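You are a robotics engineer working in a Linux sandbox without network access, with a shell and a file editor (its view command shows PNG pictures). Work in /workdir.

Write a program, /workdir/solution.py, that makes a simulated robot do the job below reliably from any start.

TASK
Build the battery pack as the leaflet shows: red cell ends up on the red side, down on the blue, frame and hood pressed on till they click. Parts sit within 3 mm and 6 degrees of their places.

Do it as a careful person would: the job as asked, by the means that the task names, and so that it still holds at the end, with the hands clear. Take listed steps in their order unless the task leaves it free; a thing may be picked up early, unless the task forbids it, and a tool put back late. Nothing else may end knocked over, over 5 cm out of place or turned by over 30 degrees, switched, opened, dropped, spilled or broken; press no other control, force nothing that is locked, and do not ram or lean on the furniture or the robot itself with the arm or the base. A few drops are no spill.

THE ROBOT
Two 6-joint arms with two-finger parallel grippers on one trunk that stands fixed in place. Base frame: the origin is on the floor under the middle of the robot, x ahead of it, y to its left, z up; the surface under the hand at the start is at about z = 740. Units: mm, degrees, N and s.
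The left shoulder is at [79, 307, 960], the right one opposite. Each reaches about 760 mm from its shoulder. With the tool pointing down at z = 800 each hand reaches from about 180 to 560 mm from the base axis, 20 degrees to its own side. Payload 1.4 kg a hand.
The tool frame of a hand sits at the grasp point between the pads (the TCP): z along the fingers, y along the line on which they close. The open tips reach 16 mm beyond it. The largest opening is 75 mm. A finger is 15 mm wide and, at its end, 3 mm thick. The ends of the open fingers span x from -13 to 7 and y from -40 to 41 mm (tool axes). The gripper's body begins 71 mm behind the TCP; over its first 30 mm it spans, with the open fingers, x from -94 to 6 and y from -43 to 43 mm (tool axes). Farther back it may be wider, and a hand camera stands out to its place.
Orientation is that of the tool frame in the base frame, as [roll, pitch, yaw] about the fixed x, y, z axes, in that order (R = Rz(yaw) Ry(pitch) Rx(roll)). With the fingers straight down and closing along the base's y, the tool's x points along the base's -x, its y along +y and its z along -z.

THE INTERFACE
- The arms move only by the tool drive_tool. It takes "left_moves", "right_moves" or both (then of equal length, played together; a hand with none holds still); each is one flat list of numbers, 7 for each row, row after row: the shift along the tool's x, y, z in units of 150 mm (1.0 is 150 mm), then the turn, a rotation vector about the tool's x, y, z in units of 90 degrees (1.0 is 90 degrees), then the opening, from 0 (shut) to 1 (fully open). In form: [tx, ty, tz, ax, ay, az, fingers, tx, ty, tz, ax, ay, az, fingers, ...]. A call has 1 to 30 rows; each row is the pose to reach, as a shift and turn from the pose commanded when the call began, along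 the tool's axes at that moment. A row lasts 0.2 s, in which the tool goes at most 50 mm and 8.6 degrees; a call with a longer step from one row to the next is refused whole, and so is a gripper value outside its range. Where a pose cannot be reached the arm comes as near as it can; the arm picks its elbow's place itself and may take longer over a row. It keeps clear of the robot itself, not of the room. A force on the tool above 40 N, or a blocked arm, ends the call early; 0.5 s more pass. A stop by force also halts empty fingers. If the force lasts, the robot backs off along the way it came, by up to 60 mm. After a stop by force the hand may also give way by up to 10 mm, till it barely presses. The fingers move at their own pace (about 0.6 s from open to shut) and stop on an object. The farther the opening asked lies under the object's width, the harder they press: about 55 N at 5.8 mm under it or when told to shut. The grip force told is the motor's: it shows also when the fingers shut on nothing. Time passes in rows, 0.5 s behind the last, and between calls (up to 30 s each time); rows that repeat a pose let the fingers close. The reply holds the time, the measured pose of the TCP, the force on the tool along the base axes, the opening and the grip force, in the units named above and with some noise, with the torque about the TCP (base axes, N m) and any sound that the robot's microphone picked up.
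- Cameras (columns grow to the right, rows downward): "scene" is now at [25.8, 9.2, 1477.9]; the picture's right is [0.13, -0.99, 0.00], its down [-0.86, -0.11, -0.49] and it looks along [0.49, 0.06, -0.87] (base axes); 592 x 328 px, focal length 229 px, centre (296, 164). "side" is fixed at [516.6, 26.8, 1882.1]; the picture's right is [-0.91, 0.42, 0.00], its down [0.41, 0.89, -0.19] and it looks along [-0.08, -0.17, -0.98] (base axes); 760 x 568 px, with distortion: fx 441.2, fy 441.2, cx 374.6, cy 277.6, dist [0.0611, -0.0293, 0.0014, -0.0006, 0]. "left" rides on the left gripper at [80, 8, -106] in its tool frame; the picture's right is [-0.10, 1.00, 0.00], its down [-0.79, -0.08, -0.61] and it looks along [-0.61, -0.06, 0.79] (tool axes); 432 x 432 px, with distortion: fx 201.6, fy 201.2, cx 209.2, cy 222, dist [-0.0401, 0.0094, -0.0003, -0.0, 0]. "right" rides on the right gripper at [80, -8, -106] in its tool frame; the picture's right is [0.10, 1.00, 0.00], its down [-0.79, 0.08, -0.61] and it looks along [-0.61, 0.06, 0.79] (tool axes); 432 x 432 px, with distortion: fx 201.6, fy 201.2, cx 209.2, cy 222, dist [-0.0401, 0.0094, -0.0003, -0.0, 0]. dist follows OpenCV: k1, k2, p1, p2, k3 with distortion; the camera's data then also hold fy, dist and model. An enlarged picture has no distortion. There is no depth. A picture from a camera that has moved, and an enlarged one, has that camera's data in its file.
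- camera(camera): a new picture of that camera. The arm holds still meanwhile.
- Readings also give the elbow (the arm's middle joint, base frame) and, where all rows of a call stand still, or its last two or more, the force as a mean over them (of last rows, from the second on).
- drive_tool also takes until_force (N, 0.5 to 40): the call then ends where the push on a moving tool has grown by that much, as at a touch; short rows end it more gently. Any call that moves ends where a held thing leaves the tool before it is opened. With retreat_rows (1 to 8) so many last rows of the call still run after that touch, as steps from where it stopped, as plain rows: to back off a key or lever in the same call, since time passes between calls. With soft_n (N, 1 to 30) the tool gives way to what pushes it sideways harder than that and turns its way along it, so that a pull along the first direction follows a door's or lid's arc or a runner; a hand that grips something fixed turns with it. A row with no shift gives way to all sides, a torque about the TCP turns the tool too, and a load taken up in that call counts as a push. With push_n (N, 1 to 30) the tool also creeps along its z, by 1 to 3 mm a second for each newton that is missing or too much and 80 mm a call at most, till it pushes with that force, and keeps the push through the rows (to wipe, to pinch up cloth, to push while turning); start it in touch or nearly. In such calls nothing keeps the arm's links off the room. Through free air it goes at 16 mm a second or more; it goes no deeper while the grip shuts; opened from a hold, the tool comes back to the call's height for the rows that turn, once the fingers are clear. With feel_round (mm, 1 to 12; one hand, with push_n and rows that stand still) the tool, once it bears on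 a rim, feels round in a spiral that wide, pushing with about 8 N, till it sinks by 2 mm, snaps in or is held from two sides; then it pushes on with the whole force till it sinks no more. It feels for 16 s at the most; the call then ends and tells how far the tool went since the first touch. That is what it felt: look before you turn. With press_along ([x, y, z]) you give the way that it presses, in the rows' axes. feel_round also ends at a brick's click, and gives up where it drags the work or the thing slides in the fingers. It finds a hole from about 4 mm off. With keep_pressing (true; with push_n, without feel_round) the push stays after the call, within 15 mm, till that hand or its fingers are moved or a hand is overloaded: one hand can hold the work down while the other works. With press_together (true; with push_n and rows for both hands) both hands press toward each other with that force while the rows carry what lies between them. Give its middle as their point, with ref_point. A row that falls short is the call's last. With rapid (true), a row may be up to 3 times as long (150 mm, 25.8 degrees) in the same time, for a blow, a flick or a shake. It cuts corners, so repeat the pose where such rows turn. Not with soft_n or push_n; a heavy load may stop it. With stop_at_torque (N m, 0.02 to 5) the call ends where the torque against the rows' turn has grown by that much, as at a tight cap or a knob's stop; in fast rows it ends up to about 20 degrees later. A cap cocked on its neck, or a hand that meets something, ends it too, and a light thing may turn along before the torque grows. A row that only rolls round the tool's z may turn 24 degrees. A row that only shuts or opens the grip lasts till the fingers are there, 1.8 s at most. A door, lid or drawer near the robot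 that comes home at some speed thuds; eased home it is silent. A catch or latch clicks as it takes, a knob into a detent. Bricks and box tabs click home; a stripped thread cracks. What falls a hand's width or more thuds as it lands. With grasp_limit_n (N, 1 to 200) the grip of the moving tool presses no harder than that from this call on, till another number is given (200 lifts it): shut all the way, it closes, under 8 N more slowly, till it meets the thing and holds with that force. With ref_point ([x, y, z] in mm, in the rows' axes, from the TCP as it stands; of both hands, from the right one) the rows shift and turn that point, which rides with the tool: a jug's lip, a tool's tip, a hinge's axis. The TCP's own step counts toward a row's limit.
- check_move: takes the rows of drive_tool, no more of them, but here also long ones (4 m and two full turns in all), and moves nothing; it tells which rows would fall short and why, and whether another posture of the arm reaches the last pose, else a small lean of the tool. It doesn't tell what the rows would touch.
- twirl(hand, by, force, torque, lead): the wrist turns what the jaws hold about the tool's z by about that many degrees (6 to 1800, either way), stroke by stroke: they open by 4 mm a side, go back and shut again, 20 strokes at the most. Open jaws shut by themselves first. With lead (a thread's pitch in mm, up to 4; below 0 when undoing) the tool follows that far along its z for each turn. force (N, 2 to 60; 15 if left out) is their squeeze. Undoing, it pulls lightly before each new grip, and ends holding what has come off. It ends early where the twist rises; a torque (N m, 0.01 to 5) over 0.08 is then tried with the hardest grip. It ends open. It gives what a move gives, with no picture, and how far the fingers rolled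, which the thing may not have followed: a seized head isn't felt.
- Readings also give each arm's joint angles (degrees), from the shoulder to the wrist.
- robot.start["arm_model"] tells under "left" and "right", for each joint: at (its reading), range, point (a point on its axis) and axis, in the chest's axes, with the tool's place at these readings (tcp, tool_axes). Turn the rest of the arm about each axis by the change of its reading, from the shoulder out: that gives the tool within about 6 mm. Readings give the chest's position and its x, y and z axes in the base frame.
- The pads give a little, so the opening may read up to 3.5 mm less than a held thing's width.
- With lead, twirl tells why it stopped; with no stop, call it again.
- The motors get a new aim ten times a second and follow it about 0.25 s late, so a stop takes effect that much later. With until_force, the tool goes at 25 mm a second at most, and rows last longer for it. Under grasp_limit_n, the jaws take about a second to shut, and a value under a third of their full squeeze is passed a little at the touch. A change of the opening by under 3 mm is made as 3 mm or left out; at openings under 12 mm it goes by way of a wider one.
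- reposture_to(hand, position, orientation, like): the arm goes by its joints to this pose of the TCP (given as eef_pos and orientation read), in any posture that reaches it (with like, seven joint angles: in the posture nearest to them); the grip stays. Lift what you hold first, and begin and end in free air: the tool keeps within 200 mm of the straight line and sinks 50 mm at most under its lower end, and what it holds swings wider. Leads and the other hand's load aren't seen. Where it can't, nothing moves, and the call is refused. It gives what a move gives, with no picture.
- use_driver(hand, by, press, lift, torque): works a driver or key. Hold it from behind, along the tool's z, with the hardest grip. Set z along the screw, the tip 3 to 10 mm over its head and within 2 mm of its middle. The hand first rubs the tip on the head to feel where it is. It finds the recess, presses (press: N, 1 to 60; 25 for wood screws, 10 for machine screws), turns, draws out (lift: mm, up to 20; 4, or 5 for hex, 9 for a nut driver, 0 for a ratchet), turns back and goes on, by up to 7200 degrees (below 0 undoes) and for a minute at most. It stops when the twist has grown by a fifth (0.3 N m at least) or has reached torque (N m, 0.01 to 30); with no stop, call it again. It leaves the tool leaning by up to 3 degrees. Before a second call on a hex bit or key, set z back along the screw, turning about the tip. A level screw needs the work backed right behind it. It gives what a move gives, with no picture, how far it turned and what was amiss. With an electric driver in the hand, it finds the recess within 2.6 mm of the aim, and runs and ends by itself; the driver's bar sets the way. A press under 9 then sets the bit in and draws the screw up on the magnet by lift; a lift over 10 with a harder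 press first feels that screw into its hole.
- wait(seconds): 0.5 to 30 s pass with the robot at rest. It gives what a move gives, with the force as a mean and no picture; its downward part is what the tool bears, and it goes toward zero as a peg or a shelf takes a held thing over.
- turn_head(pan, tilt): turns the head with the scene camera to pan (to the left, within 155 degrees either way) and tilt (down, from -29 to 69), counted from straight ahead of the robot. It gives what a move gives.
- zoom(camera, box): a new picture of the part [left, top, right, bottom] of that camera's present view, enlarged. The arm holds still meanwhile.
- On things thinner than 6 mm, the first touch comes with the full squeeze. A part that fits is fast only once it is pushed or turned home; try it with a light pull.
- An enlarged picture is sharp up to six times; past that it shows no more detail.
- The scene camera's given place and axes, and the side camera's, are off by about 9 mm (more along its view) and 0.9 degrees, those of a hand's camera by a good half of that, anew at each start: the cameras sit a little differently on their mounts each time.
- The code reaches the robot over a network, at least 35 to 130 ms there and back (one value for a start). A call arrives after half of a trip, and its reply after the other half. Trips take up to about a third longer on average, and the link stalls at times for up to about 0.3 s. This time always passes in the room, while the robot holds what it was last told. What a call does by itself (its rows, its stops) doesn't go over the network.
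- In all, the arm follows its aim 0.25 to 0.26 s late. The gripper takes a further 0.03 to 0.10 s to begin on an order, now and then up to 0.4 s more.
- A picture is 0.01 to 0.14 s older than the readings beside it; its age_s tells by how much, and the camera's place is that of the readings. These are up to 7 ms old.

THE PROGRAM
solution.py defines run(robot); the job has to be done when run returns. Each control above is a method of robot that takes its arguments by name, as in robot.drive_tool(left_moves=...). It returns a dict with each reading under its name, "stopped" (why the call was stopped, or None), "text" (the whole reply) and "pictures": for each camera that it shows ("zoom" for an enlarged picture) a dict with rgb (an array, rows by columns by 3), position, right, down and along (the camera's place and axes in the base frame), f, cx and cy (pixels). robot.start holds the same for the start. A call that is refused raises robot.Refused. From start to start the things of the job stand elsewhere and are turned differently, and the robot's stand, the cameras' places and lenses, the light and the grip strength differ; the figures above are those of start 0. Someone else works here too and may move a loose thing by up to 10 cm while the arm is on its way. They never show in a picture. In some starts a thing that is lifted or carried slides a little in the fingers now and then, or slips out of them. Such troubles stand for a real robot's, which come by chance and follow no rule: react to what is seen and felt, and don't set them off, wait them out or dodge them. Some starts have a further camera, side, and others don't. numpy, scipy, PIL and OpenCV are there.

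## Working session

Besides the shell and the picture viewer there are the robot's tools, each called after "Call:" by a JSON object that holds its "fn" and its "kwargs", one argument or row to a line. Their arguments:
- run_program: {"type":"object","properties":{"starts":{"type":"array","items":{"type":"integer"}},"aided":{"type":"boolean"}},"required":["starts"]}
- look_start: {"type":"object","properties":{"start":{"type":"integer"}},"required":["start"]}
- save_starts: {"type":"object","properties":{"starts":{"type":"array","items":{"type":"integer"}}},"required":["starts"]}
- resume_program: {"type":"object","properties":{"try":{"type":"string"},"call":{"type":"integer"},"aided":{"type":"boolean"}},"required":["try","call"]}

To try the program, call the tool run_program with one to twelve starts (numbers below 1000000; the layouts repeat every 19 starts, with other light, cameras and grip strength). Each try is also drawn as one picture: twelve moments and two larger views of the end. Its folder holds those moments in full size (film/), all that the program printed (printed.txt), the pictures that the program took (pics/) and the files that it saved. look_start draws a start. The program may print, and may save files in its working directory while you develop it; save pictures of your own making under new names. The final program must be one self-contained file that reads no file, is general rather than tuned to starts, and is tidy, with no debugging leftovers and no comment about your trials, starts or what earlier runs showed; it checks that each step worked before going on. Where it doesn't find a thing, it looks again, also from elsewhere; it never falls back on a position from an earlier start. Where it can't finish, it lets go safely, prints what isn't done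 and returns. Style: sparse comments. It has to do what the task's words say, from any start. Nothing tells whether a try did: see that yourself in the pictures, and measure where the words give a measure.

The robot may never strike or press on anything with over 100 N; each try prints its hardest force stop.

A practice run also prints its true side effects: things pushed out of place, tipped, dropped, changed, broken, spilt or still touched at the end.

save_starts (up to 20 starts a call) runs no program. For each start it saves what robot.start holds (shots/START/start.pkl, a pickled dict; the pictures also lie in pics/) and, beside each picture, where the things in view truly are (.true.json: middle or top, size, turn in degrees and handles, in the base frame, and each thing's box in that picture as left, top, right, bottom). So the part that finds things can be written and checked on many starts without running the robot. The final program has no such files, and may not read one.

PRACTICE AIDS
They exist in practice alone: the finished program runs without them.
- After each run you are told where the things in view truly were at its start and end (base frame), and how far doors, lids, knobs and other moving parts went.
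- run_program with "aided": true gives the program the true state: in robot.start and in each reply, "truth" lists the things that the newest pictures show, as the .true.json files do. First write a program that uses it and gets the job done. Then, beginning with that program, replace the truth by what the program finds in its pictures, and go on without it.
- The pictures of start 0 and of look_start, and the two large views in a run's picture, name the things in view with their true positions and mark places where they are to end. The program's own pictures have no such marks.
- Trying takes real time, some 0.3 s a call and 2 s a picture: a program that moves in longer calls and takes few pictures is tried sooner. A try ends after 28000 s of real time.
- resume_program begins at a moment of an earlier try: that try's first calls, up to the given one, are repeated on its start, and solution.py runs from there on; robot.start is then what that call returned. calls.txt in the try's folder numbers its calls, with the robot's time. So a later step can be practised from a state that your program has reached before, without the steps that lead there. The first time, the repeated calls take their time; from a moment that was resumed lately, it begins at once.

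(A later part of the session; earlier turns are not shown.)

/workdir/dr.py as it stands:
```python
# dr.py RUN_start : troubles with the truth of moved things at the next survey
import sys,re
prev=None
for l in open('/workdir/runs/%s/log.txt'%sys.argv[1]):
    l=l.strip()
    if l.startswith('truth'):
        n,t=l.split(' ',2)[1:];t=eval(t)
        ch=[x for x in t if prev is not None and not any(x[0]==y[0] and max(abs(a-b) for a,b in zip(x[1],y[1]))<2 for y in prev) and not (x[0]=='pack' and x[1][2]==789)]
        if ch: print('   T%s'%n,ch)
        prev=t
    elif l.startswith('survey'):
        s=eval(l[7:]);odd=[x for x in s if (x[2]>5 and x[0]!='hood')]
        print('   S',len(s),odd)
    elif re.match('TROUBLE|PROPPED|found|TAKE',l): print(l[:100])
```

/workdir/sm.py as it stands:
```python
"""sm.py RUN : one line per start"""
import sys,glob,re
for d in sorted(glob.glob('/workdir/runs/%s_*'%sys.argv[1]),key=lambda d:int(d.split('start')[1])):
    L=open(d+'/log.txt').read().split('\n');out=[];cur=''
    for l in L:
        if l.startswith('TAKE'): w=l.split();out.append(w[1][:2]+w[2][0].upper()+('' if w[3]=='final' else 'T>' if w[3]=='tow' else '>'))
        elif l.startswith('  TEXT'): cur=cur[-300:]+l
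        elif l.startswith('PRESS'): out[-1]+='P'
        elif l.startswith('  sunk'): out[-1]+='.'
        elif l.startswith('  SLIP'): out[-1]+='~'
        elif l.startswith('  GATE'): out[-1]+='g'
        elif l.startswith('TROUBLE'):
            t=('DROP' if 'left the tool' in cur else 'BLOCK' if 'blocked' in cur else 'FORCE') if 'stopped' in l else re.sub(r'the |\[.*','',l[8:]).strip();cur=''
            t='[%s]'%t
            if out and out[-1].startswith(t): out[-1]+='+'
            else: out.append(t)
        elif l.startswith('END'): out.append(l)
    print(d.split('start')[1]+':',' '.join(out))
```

Call:
{"fn": "run_program", "kwargs": {
  "starts": [61,63,71,72,73,74,75,77,78,79,80,81]
}}

```text
start 61: the program ran to its end; ended at 1036 s after 557 calls; force stops 0; side effects: none; picture: runs/041_start61/film.png
truly, at the start (base frame, mm): green pack cell middle [529.0, 118.0, 775.0], turned -177.0 degrees; green pack cell middle [581.0, 427.0, 775.0], turned 128.0 degrees; green pack cell middle [412.0, 242.0, 775.0], turned 25.0 degrees; green pack cell middle [558.0, 258.0, 779.0], turned -98.0 degrees; green pack cell middle [515.0, 315.0, 779.0], turned -98.0 degrees; green pack cell middle [572.0, 357.0, 779.0], turned -98.0 degrees; red bus bar middle [674.0, -107.0, 754.0], turned 80.0 degrees; blue bus bar middle [335.0, -342.0, 754.0], turned 143.0 degrees; green circuit board middle [502.0, 27.0, 749.0], turned 95.0 degrees; white spacer frame middle [399.0, 108.0, 749.0], turned 55.0 degrees; clear pack hood middle [784.0, -212.0, 773.0], turned -161.0 degrees; yellow cell holder middle [540.0, 311.0, 751.0], turned -98.0 degrees; thing middle [571.0, 665.0, 778.0], turned -90.0 degrees; pack base middle [630.0, 60.0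, 781.0], turned -90.0 degrees
truly, at the end (base frame, mm): green pack cell middle [617.0, 34.0, 789.0], turned 172.0 degrees; green pack cell middle [617.0, 60.0, 789.0], turned 98.0 degrees; green pack cell middle [617.0, 86.0, 789.0], turned 14.0 degrees; green pack cell middle [643.0, 86.0, 789.0], turned -107.0 degrees; green pack cell middle [643.0, 59.0, 789.0], turned -124.0 degrees; green pack cell middle [642.0, 34.0, 789.0], turned -127.0 degrees; red bus bar middle [616.0, 60.0, 838.0], turned -90.0 degrees; blue bus bar middle [642.0, 60.0, 838.0], turned -90.0 degrees; green circuit board middle [628.0, 60.0, 842.0], turned -90.0 degrees; white spacer frame middle [629.0, 60.0, 822.0], turned 90.0 degrees; clear pack hood middle [629.0, 60.0, 824.0], turned 90.0 degrees
Setback: the circuit board is not where it was
The pack is built.

start 63: the program ran to its end; ended at 916 s after 497 calls; force stops 0; side effects: none; picture: runs/041_start63/film.png
truly, at the start (base frame, mm): green pack cell middle [573.0, 174.0, 775.0], turned 70.0 degrees; green pack cell middle [441.0, 166.0, 775.0], turned 174.0 degrees; green pack cell middle [390.0, 401.0, 775.0], turned -165.0 degrees; green pack cell middle [544.0, 307.0, 779.0], turned -102.0 degrees; green pack cell middle [506.0, 366.0, 779.0], turned -102.0 degrees; green pack cell middle [565.0, 405.0, 779.0], turned -102.0 degrees; red bus bar middle [464.0, 36.0, 754.0], turned -171.0 degrees; blue bus bar middle [348.0, -388.0, 754.0], turned -91.0 degrees; green circuit board middle [630.0, -273.0, 749.0], turned -55.0 degrees; white spacer frame middle [507.0, -224.0, 749.0], turned 141.0 degrees; clear pack hood middle [759.0, -329.0, 773.0], turned 21.0 degrees;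 thing middle [569.0, -545.0, 779.0], turned -90.0 degrees; yellow cell holder middle [530.0, 361.0, 751.0], turned -102.0 degrees; thing middle [571.0, 665.0, 778.0], turned -90.0 degrees
truly, at the end (base frame, mm): green pack cell middle [617.0, 59.0, 789.0], turned 57.0 degrees; green pack cell middle [617.0, 34.0, 789.0], turned 164.0 degrees; green pack cell middle [617.0, 86.0, 789.0], turned 152.0 degrees; green pack cell middle [643.0, 60.0, 789.0], turned -129.0 degrees; green pack cell middle [643.0, 86.0, 789.0], turned -127.0 degrees; green pack cell middle [643.0, 34.0, 789.0], turned -151.0 degrees; red bus bar middle [617.0, 60.0, 838.0], turned -90.0 degrees; blue bus bar middle [643.0, 60.0, 838.0], turned -90.0 degrees; green circuit board middle [629.0, 60.0, 842.0], turned -90.0 degrees; white spacer frame middle [630.0, 60.0, 822.0], turned 90.0 degrees; clear pack hood middle [630.0, 60.0, 824.0], turned 91.0 degrees
The pack is built.

start 71: the program ran to its end; ended at 1070 s after 588 calls; force stops 0; side effects: none; picture: runs/041_start71/film.png
truly, at the start (base frame, mm): green pack cell middle [528.0, 654.0, 775.0], turned -154.0 degrees; green pack cell middle [516.0, 372.0, 775.0], turned 18.0 degrees; green pack cell middle [406.0, 261.0, 775.0], turned -151.0 degrees; green pack cell middle [428.0, 398.0, 779.0], turned -87.0 degrees; green pack cell middle [376.0, 446.0, 779.0], turned -87.0 degrees; green pack cell middle [423.0, 498.0, 779.0], turned -87.0 degrees; red bus bar middle [458.0, -92.0, 754.0], turned 68.0 degrees; blue bus bar middle [402.0, 161.0, 754.0], turned 95.0 degrees; green circuit board middle [499.0, 69.0, 749.0], turned -23.0 degrees; white spacer frame middle [538.0,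 -87.0, 749.0], turned -97.0 degrees; clear pack hood middle [739.0, -105.0, 773.0], turned -34.0 degrees; yellow cell holder middle [401.0, 447.0, 751.0], turned -87.0 degrees; thing middle [569.0, -345.0, 779.0], turned -90.0 degrees; thing middle [677.0, -345.0, 779.0], turned -90.0 degrees
truly, at the end (base frame, mm): green pack cell middle [617.0, 286.0, 789.0], turned 167.0 degrees; green pack cell middle [617.0, 259.0, 789.0], turned -2.0 degrees; green pack cell middle [617.0, 233.0, 789.0], turned -161.0 degrees; green pack cell middle [643.0, 234.0, 789.0], turned -106.0 degrees; green pack cell middle [643.0, 285.0, 789.0], turned -106.0 degrees; green pack cell middle [643.0, 259.0, 789.0], turned -117.0 degrees; red bus bar middle [616.0, 259.0, 838.0], turned -90.0 degrees; blue bus bar middle [642.0, 260.0, 838.0], turned -90.0 degrees; green circuit board middle [629.0, 260.0, 842.0], turned -90.0 degrees; white spacer frame middle [630.0, 259.0, 822.0], turned -90.0 degrees; clear pack hood middle [630.0, 259.0, 824.0], turned 91.0 degrees
Setback: the fingers missed the hood
The pack is built.

start 72: the program ran to its end; ended at 947 s after 580 calls; force stops 0; side effects: none; picture: runs/041_start72/film.png
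truly, at the start (base frame, mm): green pack cell middle [671.0, 223.0, 775.0], turned -95.0 degrees; green pack cell middle [615.0, 352.0, 775.0], turned -135.0 degrees; green pack cell middle [359.0, 362.0, 775.0], turned 93.0 degrees; green pack cell middle [526.0, 289.0, 779.0], turned -98.0 degrees; green pack cell middle [483.0, 345.0, 779.0], turned -98.0 degrees; green pack cell middle [540.0, 388.0, 779.0], turned -98.0 degrees; red bus bar middle [414.0, -347.0, 754.0], turned -61.0 degrees; blue bus bar middle [394.0, -82.0, 754.0], turned -5.0 degrees; green circuit board middle [489.0, 135.0, 749.0], turned -141.0 degrees; white spacer frame middle [535.0, -107.0, 749.0], turned -142.0 degrees; clear pack hood middle [553.0, -250.0, 773.0], turned -48.0 degrees; thing middle [569.0, -545.0, 779.0], turned -90.0 degrees; yellow cell holder middle [508.0, 342.0, 751.0], turned -98.0 degrees; thing middle [571.0, 665.0, 778.0], turned -90.0 degrees
truly, at the end (base frame, mm): green pack cell middle [617.0, 34.0, 789.0], turned -102.0 degrees; green pack cell middle [617.0, 61.0, 789.0], turned -167.0 degrees; green pack cell middle [617.0, 86.0, 789.0], turned 44.0 degrees; green pack cell middle [643.0, 34.0, 789.0], turned -126.0 degrees; green pack cell middle [643.0, 86.0, 789.0], turned -146.0 degrees; green pack cell middle [643.0, 60.0, 789.0], turned -146.0 degrees; red bus bar middle [617.0, 61.0, 838.0], turned -90.0 degrees; blue bus bar middle [643.0, 61.0, 838.0], turned -90.0 degrees; green circuit board middle [630.0, 61.0, 842.0], turned -90.0 degrees; white spacer frame middle [630.0, 60.0, 822.0], turned -90.0 degrees; clear pack hood middle [630.0, 60.0, 824.0], turned 90.0 degrees
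The pack is built.

start 73: the program ran to its end; ended at 968 s after 532 calls; force stops 0; side effects: none; picture: runs/041_start73/film.png
truly, at the start (base frame, mm): green pack cell middle [399.0, 304.0, 775.0], turned -75.0 degrees; green pack cell middle [427.0, 19.0, 775.0], turned 3.0 degrees; green pack cell middle [450.0, -63.0, 775.0], turned -168.0 degrees; green pack cell middle [618.0, 187.0, 779.0], turned -67.0 degrees; green pack cell middle [552.0, 213.0, 779.0], turned -67.0 degrees; green pack cell middle [578.0, 279.0, 779.0], turned -67.0 degrees; red bus bar middle [437.0, -468.0, 754.0], turned 68.0 degrees; blue bus bar middle [398.0, -294.0, 754.0], turned 86.0 degrees; green circuit board middle [314.0, -45.0, 749.0], turned 83.0 degrees; white spacer frame middle [534.0, -278.0, 749.0], turned -86.0 degrees; clear pack hood middle [663.0, -275.0, 773.0], turned 9.0 degrees; thing middle [521.0, 565.0, 778.0], turned -90.0 degrees; pack base middle [580.0, -40.0, 781.0], turned -90.0 degrees; thing middle [627.0, 565.0, 778.0], turned -90.0 degrees; yellow cell holder middle [575.0, 223.0, 751.0], turned -67.0 degrees
truly, at the end (base frame, mm): green pack cell middle [567.0, -40.0, 789.0], turned -104.0 degrees; green pack cell middle [567.0, -66.0, 789.0], turned -17.0 degrees; green pack cell middle [567.0, -14.0, 789.0], turned -168.0 degrees; green pack cell middle [593.0, -66.0, 789.0], turned -100.0 degrees; green pack cell middle [592.0, -40.0, 789.0], turned -79.0 degrees; green pack cell middle [593.0, -14.0, 789.0], turned -107.0 degrees; red bus bar middle [567.0, -41.0, 838.0], turned -90.0 degrees; blue bus bar middle [593.0, -40.0, 838.0], turned -90.0 degrees; green circuit board middle [580.0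, -40.0, 842.0], turned -90.0 degrees; white spacer frame middle [580.0, -40.0, 822.0], turned -90.0 degrees; clear pack hood middle [580.0, -40.0, 824.0], turned 89.0 degrees
The pack is built.

start 74: the program ran to its end; ended at 962 s after 551 calls; force stops 0; side effects: none; picture: runs/041_start74/film.png
truly, at the start (base frame, mm): green pack cell middle [520.0, 97.0, 775.0], turned -70.0 degrees; green pack cell middle [518.0, 197.0, 775.0], turned -157.0 degrees; green pack cell middle [540.0, -17.0, 775.0], turned -53.0 degrees; green pack cell middle [582.0, 299.0, 779.0], turned -75.0 degrees; green pack cell middle [521.0, 334.0, 779.0], turned -75.0 degrees; green pack cell middle [556.0, 395.0, 779.0], turned -75.0 degrees; red bus bar middle [404.0, -360.0, 754.0], turned -142.0 degrees; blue bus bar middle [495.0, -65.0, 754.0], turned 9.0 degrees; green circuit board middle [437.0, 41.0, 749.0], turned -104.0 degrees; white spacer frame middle [416.0, -208.0, 749.0], turned -7.0 degrees; clear pack hood middle [652.0, -211.0, 773.0], turned -111.0 degrees; yellow cell holder middle [545.0, 341.0, 751.0], turned -75.0 degrees; pack base middle [630.0, 60.0, 781.0], turned -90.0 degrees; thing middle [571.0, 665.0, 778.0], turned -90.0 degrees
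truly, at the end (base frame, mm): green pack cell middle [617.0, 60.0, 789.0], turned -73.0 degrees; green pack cell middle [617.0, 33.0, 789.0], turned -168.0 degrees; green pack cell middle [617.0, 86.0, 789.0], turned -43.0 degrees; green pack cell middle [643.0, 34.0, 789.0], turned -101.0 degrees; green pack cell middle [643.0, 60.0, 789.0], turned -100.0 degrees; green pack cell middle [643.0, 86.0, 789.0], turned -105.0 degrees; red bus bar middle [617.0, 60.0, 838.0], turned -90.0 degrees; blue bus bar middle [643.0, 60.0, 838.0], turned -90.0 degrees; green circuit board middle [630.0, 60.0, 842.0], turned -90.0 degrees; white spacer frame middle [630.0, 60.0, 822.0], turned 90.0 degrees; clear pack hood middle [630.0, 60.0, 824.0], turned 90.0 degrees
Setback: the hood is not where it was
The pack is built.

start 75: the program ran to its end; ended at 955 s after 537 calls; force stops 0; side effects: none; picture: runs/041_start75/film.png
truly, at the start (base frame, mm): green pack cell middle [517.0, 149.0, 775.0], turned 120.0 degrees; green pack cell middle [606.0, 273.0, 775.0], turned -102.0 degrees; green pack cell middle [410.0, 202.0, 775.0], turned -2.0 degrees; green pack cell middle [484.0, 305.0, 779.0], turned -69.0 degrees; green pack cell middle [419.0, 334.0, 779.0], turned -69.0 degrees; green pack cell middle [449.0, 399.0, 779.0], turned -69.0 degrees; red bus bar middle [560.0, -198.0, 754.0], turned -32.0 degrees; blue bus bar middle [467.0, 69.0, 754.0], turned 79.0 degrees; green circuit board middle [375.0, 55.0, 749.0], turned 120.0 degrees; white spacer frame middle [368.0, -119.0, 749.0], turned -165.0 degrees; clear pack hood middle [668.0, -365.0, 773.0], turned -34.0 degrees; yellow cell holder middle [443.0, 343.0, 751.0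], turned -69.0 degrees; thing middle [571.0, 665.0, 778.0], turned -90.0 degrees; pack base middle [630.0, 60.0, 781.0], turned -90.0 degrees
truly, at the end (base frame, mm): green pack cell middle [616.0, 34.0, 789.0], turned 101.0 degrees; green pack cell middle [617.0, 60.0, 789.0], turned -123.0 degrees; green pack cell middle [617.0, 86.0, 789.0], turned -3.0 degrees; green pack cell middle [643.0, 60.0, 789.0], turned -79.0 degrees; green pack cell middle [643.0, 86.0, 789.0], turned -87.0 degrees; green pack cell middle [643.0, 34.0, 789.0], turned -90.0 degrees; red bus bar middle [616.0, 61.0, 838.0], turned -90.0 degrees; blue bus bar middle [643.0, 60.0, 838.0], turned -90.0 degrees; green circuit board middle [630.0, 60.0, 842.0], turned -90.0 degrees; white spacer frame middle [630.0, 60.0, 822.0], turned -90.0 degrees; clear pack hood middle [630.0, 60.0, 824.0], turned 91.0 degrees
The pack is built.

start 77: the program ran to its end; ended at 826 s after 460 calls; force stops 0; side effects: none; picture: runs/041_start77/film.png
truly, at the start (base frame, mm): green pack cell middle [473.0, 95.0, 775.0], turned -139.0 degrees; green pack cell middle [627.0, 187.0, 775.0], turned -171.0 degrees; green pack cell middle [333.0, -35.0, 775.0], turned 83.0 degrees; green pack cell middle [441.0, 266.0, 779.0], turned -70.0 degrees; green pack cell middle [377.0, 296.0, 779.0], turned -70.0 degrees; green pack cell middle [407.0, 360.0, 779.0], turned -70.0 degrees; red bus bar middle [471.0, -81.0, 754.0], turned -29.0 degrees; blue bus bar middle [641.0, -379.0, 754.0], turned 163.0 degrees; green circuit board middle [579.0, -251.0, 749.0], turned -173.0 degrees; white spacer frame middle [264.0, -144.0, 749.0], turned 89.0 degrees; clear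 pack hood middle [449.0, -201.0, 773.0], turned 154.0 degrees; yellow cell holder middle [401.0, 304.0, 751.0], turned -70.0 degrees; thing middle [519.0, -595.0, 779.0], turned -90.0 degrees; thing middle [521.0, 615.0, 778.0], turned -90.0 degrees; thing middle [627.0, -595.0, 779.0], turned -90.0 degrees; thing middle [627.0, 615.0, 778.0], turned -90.0 degrees
truly, at the end (base frame, mm): green pack cell middle [567.0, 10.0, 789.0], turned -141.0 degrees; green pack cell middle [567.0, -16.0, 789.0], turned 169.0 degrees; green pack cell middle [567.0, 36.0, 789.0], turned 103.0 degrees; green pack cell middle [593.0, 10.0, 789.0], turned -91.0 degrees; green pack cell middle [593.0, 36.0, 789.0], turned -102.0 degrees; green pack cell middle [593.0, -16.0, 789.0], turned -90.0 degrees; red bus bar middle [567.0, 10.0, 838.0], turned -90.0 degrees; blue bus bar middle [593.0, 10.0, 838.0], turned -89.0 degrees; green circuit board middle [580.0, 10.0, 842.0], turned -90.0 degrees; white spacer frame middle [580.0, 10.0, 822.0], turned 90.0 degrees; clear pack hood middle [580.0, 10.0, 824.0], turned 90.0 degrees
The pack is built.

start 78: the program ran to its end; ended at 933 s after 515 calls; force stops 0; side effects: none; picture: runs/041_start78/film.png
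truly, at the start (base frame, mm): green pack cell middle [457.0, 298.0, 775.0], turned -2.0 degrees; green pack cell middle [441.0, 24.0, 775.0], turned 162.0 degrees; green pack cell middle [647.0, 108.0, 775.0], turned -110.0 degrees; green pack cell middle [485.0, 140.0, 779.0], turned -90.0 degrees; green pack cell middle [435.0, 190.0, 779.0], turned -90.0 degrees; green pack cell middle [485.0, 240.0, 779.0], turned -90.0 degrees; red bus bar middle [444.0, -323.0, 754.0], turned -161.0 degrees; blue bus bar middle [453.0, -153.0, 754.0], turned 105.0 degrees; green circuit board middle [355.0, -200.0, 749.0], turned 82.0 degrees; white spacer frame middle [495.0, -516.0, 749.0], turned 145.0 degrees; clear pack hood middle [224.0, -263.0, 773.0], turned 104.0 degrees; thing middle [521.0, 515.0, 778.0], turned -90.0 degrees; yellow cell holder middle [460.0, 190.0, 751.0], turned -90.0 degrees; pack base middle [580.0, -90.0, 781.0], turned -90.0 degrees; thing middle [627.0, 515.0, 778.0], turned -90.0 degrees; thing middle [521.0, 725.0, 778.0], turned -90.0 degrees
truly, at the end (base frame, mm): green pack cell middle [567.0, -63.0, 789.0], turned -40.0 degrees; green pack cell middle [567.0, -89.0, 789.0], turned 143.0 degrees; green pack cell middle [567.0, -115.0, 789.0], turned -128.0 degrees; green pack cell middle [593.0, -90.0, 789.0], turned -124.0 degrees; green pack cell middle [593.0, -116.0, 789.0], turned -124.0 degrees; green pack cell middle [593.0, -63.0, 789.0], turned -130.0 degrees; red bus bar middle [566.0, -90.0, 838.0], turned -90.0 degrees; blue bus bar middle [592.0, -90.0, 838.0], turned -90.0 degrees; green circuit board middle [579.0, -90.0, 842.0], turned -90.0 degrees; white spacer frame middle [580.0, -89.0, 822.0], turned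 -90.0 degrees; clear pack hood middle [580.0, -89.0, 824.0], turned 89.0 degrees
The pack is built.

start 79: the program ran to its end; ended at 767 s after 442 calls; force stops 0; side effects: none; picture: runs/041_start79/film.png
truly, at the start (base frame, mm): green pack cell middle [499.0, 214.0, 775.0], turned 6.0 degrees; green pack cell middle [372.0, -6.0, 775.0], turned -160.0 degrees; green pack cell middle [476.0, -236.0, 775.0], turned -111.0 degrees; green pack cell middle [592.0, 28.0, 779.0], turned -115.0 degrees; green pack cell middle [568.0, 95.0, 779.0], turned -115.0 degrees; green pack cell middle [634.0, 119.0, 779.0], turned -115.0 degrees; red bus bar middle [412.0, -177.0, 754.0], turned -172.0 degrees; blue bus bar middle [553.0, -192.0, 754.0], turned -72.0 degrees; green circuit board middle [499.0, -58.0, 749.0], turned -93.0 degrees; white spacer frame middle [509.0, -333.0, 749.0], turned -179.0 degrees; clear pack hood middle [475.0, -476.0, 773.0], turned 87.0 degrees; thing middle [571.0, 465.0, 778.0], turned -90.0 degrees; pack base middle [630.0, -140.0, 781.0], turned -90.0 degrees; thing middle [571.0, 675.0, 778.0], turned -90.0 degrees; thing middle [677.0, 465.0, 778.0], turned -90.0 degrees
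truly, at the end (base frame, mm): green pack cell middle [617.0, -114.0, 789.0], turned -25.0 degrees; green pack cell middle [617.0, -140.0, 789.0], turned -180.0 degrees; green pack cell middle [617.0, -166.0, 789.0], turned -112.0 degrees; green pack cell middle [643.0, -140.0, 789.0], turned -139.0 degrees; green pack cell middle [643.0, -166.0, 789.0], turned -146.0 degrees; green pack cell middle [643.0, -114.0, 789.0], turned -136.0 degrees; red bus bar middle [617.0, -140.0, 838.0], turned -90.0 degrees; blue bus bar middle [643.0, -140.0, 838.0], turned -90.0 degrees; green circuit board middle [630.0, -139.0, 842.0], turned -90.0 degrees; white spacer frame middle [630.0, -140.0, 822.0], turned -90.0 degrees; clear pack hood middle [630.0, -140.0, 824.0], turned 90.0 degrees
The pack is built.

start 80: the program ran to its end; ended at 1008 s after 557 calls; force stops 0; side effects: none; picture: runs/041_start80/film.png
truly, at the start (base frame, mm): green pack cell middle [529.0, 118.0, 775.0], turned -177.0 degrees; green pack cell middle [580.0, 427.0, 775.0], turned 128.0 degrees; green pack cell middle [412.0, 242.0, 775.0], turned 25.0 degrees; green pack cell middle [558.0, 258.0, 779.0], turned -98.0 degrees; green pack cell middle [515.0, 315.0, 779.0], turned -98.0 degrees; green pack cell middle [572.0, 357.0, 779.0], turned -98.0 degrees; red bus bar middle [674.0, -107.0, 754.0], turned 80.0 degrees; blue bus bar middle [335.0, -341.0, 754.0], turned 143.0 degrees; green circuit board middle [502.0, 27.0, 749.0], turned 95.0 degrees; white spacer frame middle [399.0, 108.0, 749.0], turned 55.0 degrees; clear pack hood middle [784.0, -212.0, 773.0], turned -161.0 degrees; pack base middle [630.0, 60.0, 781.0], turned -90.0 degrees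; yellow cell holder middle [540.0, 311.0, 751.0], turned -98.0 degrees
truly, at the end (base frame, mm): green pack cell middle [617.0, 34.0, 789.0], turned 169.0 degrees; green pack cell middle [617.0, 60.0, 789.0], turned 101.0 degrees; green pack cell middle [617.0, 86.0, 789.0], turned 14.0 degrees; green pack cell middle [643.0, 86.0, 789.0], turned -102.0 degrees; green pack cell middle [643.0, 60.0, 789.0], turned -125.0 degrees; green pack cell middle [643.0, 34.0, 789.0], turned -119.0 degrees; red bus bar middle [617.0, 60.0, 838.0], turned -90.0 degrees; blue bus bar middle [643.0, 60.0, 838.0], turned -90.0 degrees; green circuit board middle [630.0, 59.0, 842.0], turned -91.0 degrees; white spacer frame middle [630.0, 60.0, 822.0], turned 90.0 degrees; clear pack hood middle [630.0, 60.0, 824.0], turned 90.0 degrees
The pack is built.

start 81: the program ran to its end; ended at 983 s after 549 calls; force stops 0; side effects: none; picture: runs/041_start81/film.png
truly, at the start (base frame, mm): green pack cell middle [464.0, 456.0, 775.0], turned 21.0 degrees; green pack cell middle [570.0, 77.0, 775.0], turned -17.0 degrees; green pack cell middle [488.0, 143.0, 775.0], turned 130.0 degrees; green pack cell middle [597.0, 266.0, 779.0], turned -103.0 degrees; green pack cell middle [560.0, 326.0, 779.0], turned -103.0 degrees; green pack cell middle [620.0, 363.0, 779.0], turned -103.0 degrees; red bus bar middle [656.0, -124.0, 754.0], turned 67.0 degrees; blue bus bar middle [531.0, -228.0, 754.0], turned -130.0 degrees; green circuit board middle [420.0, 47.0, 749.0], turned -117.0 degrees; white spacer frame middle [445.0, -90.0, 749.0], turned -160.0 degrees; clear pack hood middle [372.0, -341.0, 773.0], turned -20.0 degrees; yellow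 cell holder middle [584.0, 320.0, 751.0], turned -103.0 degrees; thing middle [619.0, -545.0, 779.0], turned -90.0 degrees
truly, at the end (base frame, mm): green pack cell middle [667.0, 34.0, 789.0], turned -19.0 degrees; green pack cell middle [667.0, 60.0, 789.0], turned -27.0 degrees; green pack cell middle [667.0, 86.0, 789.0], turned -117.0 degrees; green pack cell middle [693.0, 86.0, 789.0], turned -125.0 degrees; green pack cell middle [693.0, 61.0, 789.0], turned -123.0 degrees; green pack cell middle [693.0, 34.0, 789.0], turned -152.0 degrees; red bus bar middle [666.0, 61.0, 838.0], turned -90.0 degrees; blue bus bar middle [692.0, 60.0, 838.0], turned -90.0 degrees; green circuit board middle [679.0, 61.0, 842.0], turned -91.0 degrees; white spacer frame middle [680.0, 60.0, 822.0], turned -90.0 degrees; clear pack hood middle [680.0, 60.0, 824.0], turned 90.0 degrees
Setback: the left arm was stopped
Setback: the blue bus bar is not where it was
The pack is built.
```

```bash
cd /workdir && python3 sm.py 041; for s in 61 71 74 81; do echo == $s; python3 dr.py 041_start$s; done; cat lg
```

```text
61: miL. miL. miL. plL. plL. plL. frL.P blR. reR> reL. boR> [circuit board is not where it was] boL> boL. hoRT> hoR.P END 0 [1035.5] 641.57
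63: miL. miL. miL. plL~. plL. plL~. frR.P blR. reL. boR. hoRT> hoL.P END 0 [916.2] 590.58
71: miL. miL. miL. plL. plL. plL. frL.P blL> blL. reR> reL.. boL. hoRT> hoRT> [fingers missed hood] hoL.P END 0 [1070.0] 673.87
72: miL. miL. miL. plL. plL... plL. frL~~.P blL. reR. boL. hoR> hoL.P END 0 [946.8] 631.24
73: miL. miL. miL. plL. plR. plR. frR.P blR> blR. reR. boR> boR. hoRT> hoL.P END 0 [968.4] 617.93
74: miL. miL. miL. plL~. plL. plL. frL.~~PP blR. reR. boL. [hood is not where it was] hoR> hoL.P END 0 [961.7] 623.90
75: miL. miL. miL. plL. plL. plL. frL.P blL> blL. reR. boL> boL. hoRT> hoL.P END 0 [955.4] 613.72
77: miL. miL. miL. plL. plL. plL. frL.P blR. reL. boR. hoR.P END 0 [825.9] 532.66
78: miR. miR. miL. plR. plL. plL. frR.P blR. reR. boR> boR. hoR.P END 0 [933.0] 584.21
79: miR. miR. miR. plR. plR. plR. frR.P blR. reR. boR. hoR.P END 0 [766.6] 501.51
80: miL. miL. miL. plL. plL. plL. frL~~.~~P blR. reR> reL. boR> boL. hoRT> hoR.P END 0 [1008.1] 636.63
81: miL. miL. miL. plL. plL [DROP] plL. plL. frL.P blR> [blue bus bar is not where it was] blL. reR> reL. boL. hoR.P END 0 [983.2] 623.09
== 61
   S 12 []
TAKE minus left final q [  1.04  26.5  129.87 -28.35   0.82   0.64] cost 4.21 [73.2]
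TAKE minus left final q [  4.44  37.91 111.08 -20.92  -4.37  -3.44] cost 4.34 [132.9]
TAKE minus left final q [ -4.25  34.52 112.   -14.44   4.33   3.79] cost 3.91 [176.4]
TAKE plus left final q [ 13.5   40.78 101.98 -10.75   2.69   2.25] cost 3.63 [228.3]
TAKE plus left final q [-21.57  36.36 110.5  -14.86  -1.08  -1.14] cost 3.84 [271.4]
TAKE plus left final q [ -9.76  13.82 144.36 -22.12   0.23   0.11] cost 3.79 [315.4]
TAKE frame left final q [-14.81  29.06 138.44 -29.92  24.91  24.48] cost 3.31 [360.1]
TAKE blue right final q [ 17.48  27.03 142.37  16.44  55.92  97.02] cost 7.59 [454.2]
TAKE red right stage q [17.77 63.79 67.01  2.32 11.91 10.98] cost 17.91 [530.9]
TAKE red left final q [-42.22  29.25 131.35  -8.03  35.86  48.46] cost 3.84 [582.1]
TAKE board right stage q [39.55 56.99 72.51 23.18 17.36 29.74] cost 17.75 [652.5]
TROUBLE the circuit board is not where it was [667.9]
   S 3 []
TAKE board left stage q [-21.8   59.17  66.76  41.5   25.28  62.4 ] cost 18.08 [683.2]
TAKE board left final q [-25.94  40.26 119.85 -24.76  25.36  23.44] cost 4.01 [741.4]
TAKE hood right tow q [ 11.42  76.25  69.85 -37.64  -7.22 -92.32] cost 26.02 [812.3]
   S 2 []
TAKE hood right final q [  2.78  53.52  71.82  54.49  -0.65 -54.92] cost 4.32 [887.8]
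== 71
   S 12 []
TAKE minus left final q [ 29.1   19.95 129.31  -9.48  -0.52  -0.74] cost 3.14 [68.5]
TAKE minus left final q [ 17.34  15.65 136.1  -11.77   4.84   5.52] cost 3.28 [121.3]
TAKE minus left final q [ 27.21   8.9  144.18 -13.     4.64   5.52] cost 3.36 [168.0]
TAKE plus left final q [  9.55  28.   116.04  -4.25  -0.2   -0.42] cost 2.77 [211.8]
TAKE plus left final q [ -8.02   7.95 145.36 -13.23  -5.17  -6.14] cost 3.12 [250.9]
TAKE plus left final q [37.52 53.5  70.91 15.43 -1.27 -2.17] cost 3.25 [295.5]
TAKE frame left final q [-38.26  54.23  84.69  -5.93 -12.05 -10.89] cost 2.83 [343.0]
TAKE blue left stage q [-22.14  36.6  104.9   36.03   3.16  53.14] cost 16.23 [440.6]
TAKE blue left final q [ -3.48  31.42 131.48 -27.73  19.36  18.44] cost 2.97 [493.5]
TAKE red right stage q [23.99 46.39 88.1  38.75 10.02 56.09] cost 15.77 [551.1]
TAKE red left final q [-51.2   38.42 118.13 -23.67  10.44   9.55] cost 2.68 [601.2]
TAKE board left final q [ -33.53   69.13   45.12   71.9   -29.47 -102.75] cost 8.91 [688.6]
TAKE hood right tow q [ 15.11  71.39  84.82 -47.83  17.41  95.76] cost 27.60 [780.6]
   S 2 []
TAKE hood right tow q [ 53.75  76.52  71.02 -44.66 -39.91  80.84] cost 21.59 [847.7]
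TROUBLE the fingers missed the hood [892.9]
   S 2 []
TAKE hood left final q [ -7.8   33.83 111.91  47.4   -3.19  11.1 ] cost 3.19 [929.4]
== 74
   S 12 []
TAKE minus left final q [  6.17  28.64 126.11 -26.67   4.93   3.72] cost 4.21 [71.9]
TAKE minus left final q [  0.27  38.35 108.04 -18.48   0.23   0.14] cost 4.36 [138.6]
TAKE minus left final q [ 11.23  36.29 108.47 -12.87   0.94   0.8 ] cost 3.91 [178.5]
TAKE plus left final q [-23.78  36.02 110.25 -14.23  -2.8   -2.54] cost 3.64 [219.1]
TAKE plus left final q [-12.8   30.96 119.33 -18.33  -2.02  -1.95] cost 3.92 [265.4]
TAKE plus left final q [-33.45  48.64  86.37  -2.98  -2.56  -2.32] cost 3.64 [307.2]
TAKE frame left final q [-48.74  60.11  74.59   4.39  35.75  34.19] cost 4.45 [345.0]
TAKE blue right final q [ 14.06  64.12  64.97  43.3  -55.48 -80.96] cost 12.43 [470.8]
TAKE red right final q [ -5.5   26.42 154.42 -52.68   5.33   4.2 ] cost 5.83 [548.0]
TAKE board left final q [-39.65  37.96 123.44 -28.62 -19.36 -17.  ] cost 3.89 [628.5]
TROUBLE the hood is not where it was [710.6]
   S 2 []
TAKE hood right stage q [13.29 69.82 55.03  8.55 26.71 22.93] cost 17.57 [740.5]
   S 2 []
TAKE hood left final q [-42.44  42.1   98.08  43.05 -13.34  77.02] cost 3.60 [818.9]
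== 81
   S 12 []
TAKE minus left final q [  5.5   32.49 128.3  -40.81   4.85   2.61] cost 4.96 [70.1]
TAKE minus left final q [  6.43  41.47 113.86 -39.36  -3.18  -1.62] cost 5.42 [128.8]
TAKE minus left final q [ -3.95  36.65 113.91 -26.55  -3.24  -2.26] cost 4.49 [177.0]
TAKE plus left final q [-27.03  40.99 102.84 -14.45 -13.35 -10.68] cost 4.20 [222.3]
TAKE plus left final q [-20.43  25.55 136.38 -37.84  -0.33  -0.28] cost 4.59 [268.5]
TROUBLE the left arm was stopped [289.6]
   S 8 [('plus', [494, 38, 750], 90)]
TAKE plus left final q [ 23.52  22.69 141.76 -40.39   3.03   1.8 ] cost 4.71 [304.7]
TAKE plus left final q [-47.14  62.29  66.64  51.41 -22.1   89.11] cost 9.96 [364.4]
TAKE frame left final q [-33.37  53.01  84.3    7.71  35.18  39.9 ] cost 3.79 [409.4]
TAKE blue right stage q [  7.18  39.42 104.54   8.06   2.82   5.38] cost 17.31 [499.4]
TROUBLE the blue bus bar is not where it was [515.4]
   S 5 []
TAKE blue left final q [-42.19  67.13  61.56   9.98  41.88  37.52] cost 6.84 [528.2]
TAKE red right stage q [20.15 60.89 72.32  3.53 23.51 23.04] cost 18.53 [602.7]
TAKE red left final q [-39.84  31.52 132.49 -23.57  37.01  36.08] cost 4.21 [651.1]
TAKE board left final q [-39.24  33.88 136.37 -41.74  -9.88  -7.67] cost 5.36 [726.1]
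TAKE hood right final q [-22.22  24.53 123.9   31.44   1.08  86.28] cost 5.04 [825.6]
#!/bin/bash
# lg RUN [from-pattern] : compact log
f=$(ls -d /workdir/runs/$1* | tail -1)/log.txt
if [ -n "$2" ]; then sed -n "/$2/,\$p" $f; else cat $f; fi | grep -v "${V:-offset\|  chi \|  mv \|LAG}" | sed 's/  */ /g;s/\[ /[/g' | cut -c1-170
```

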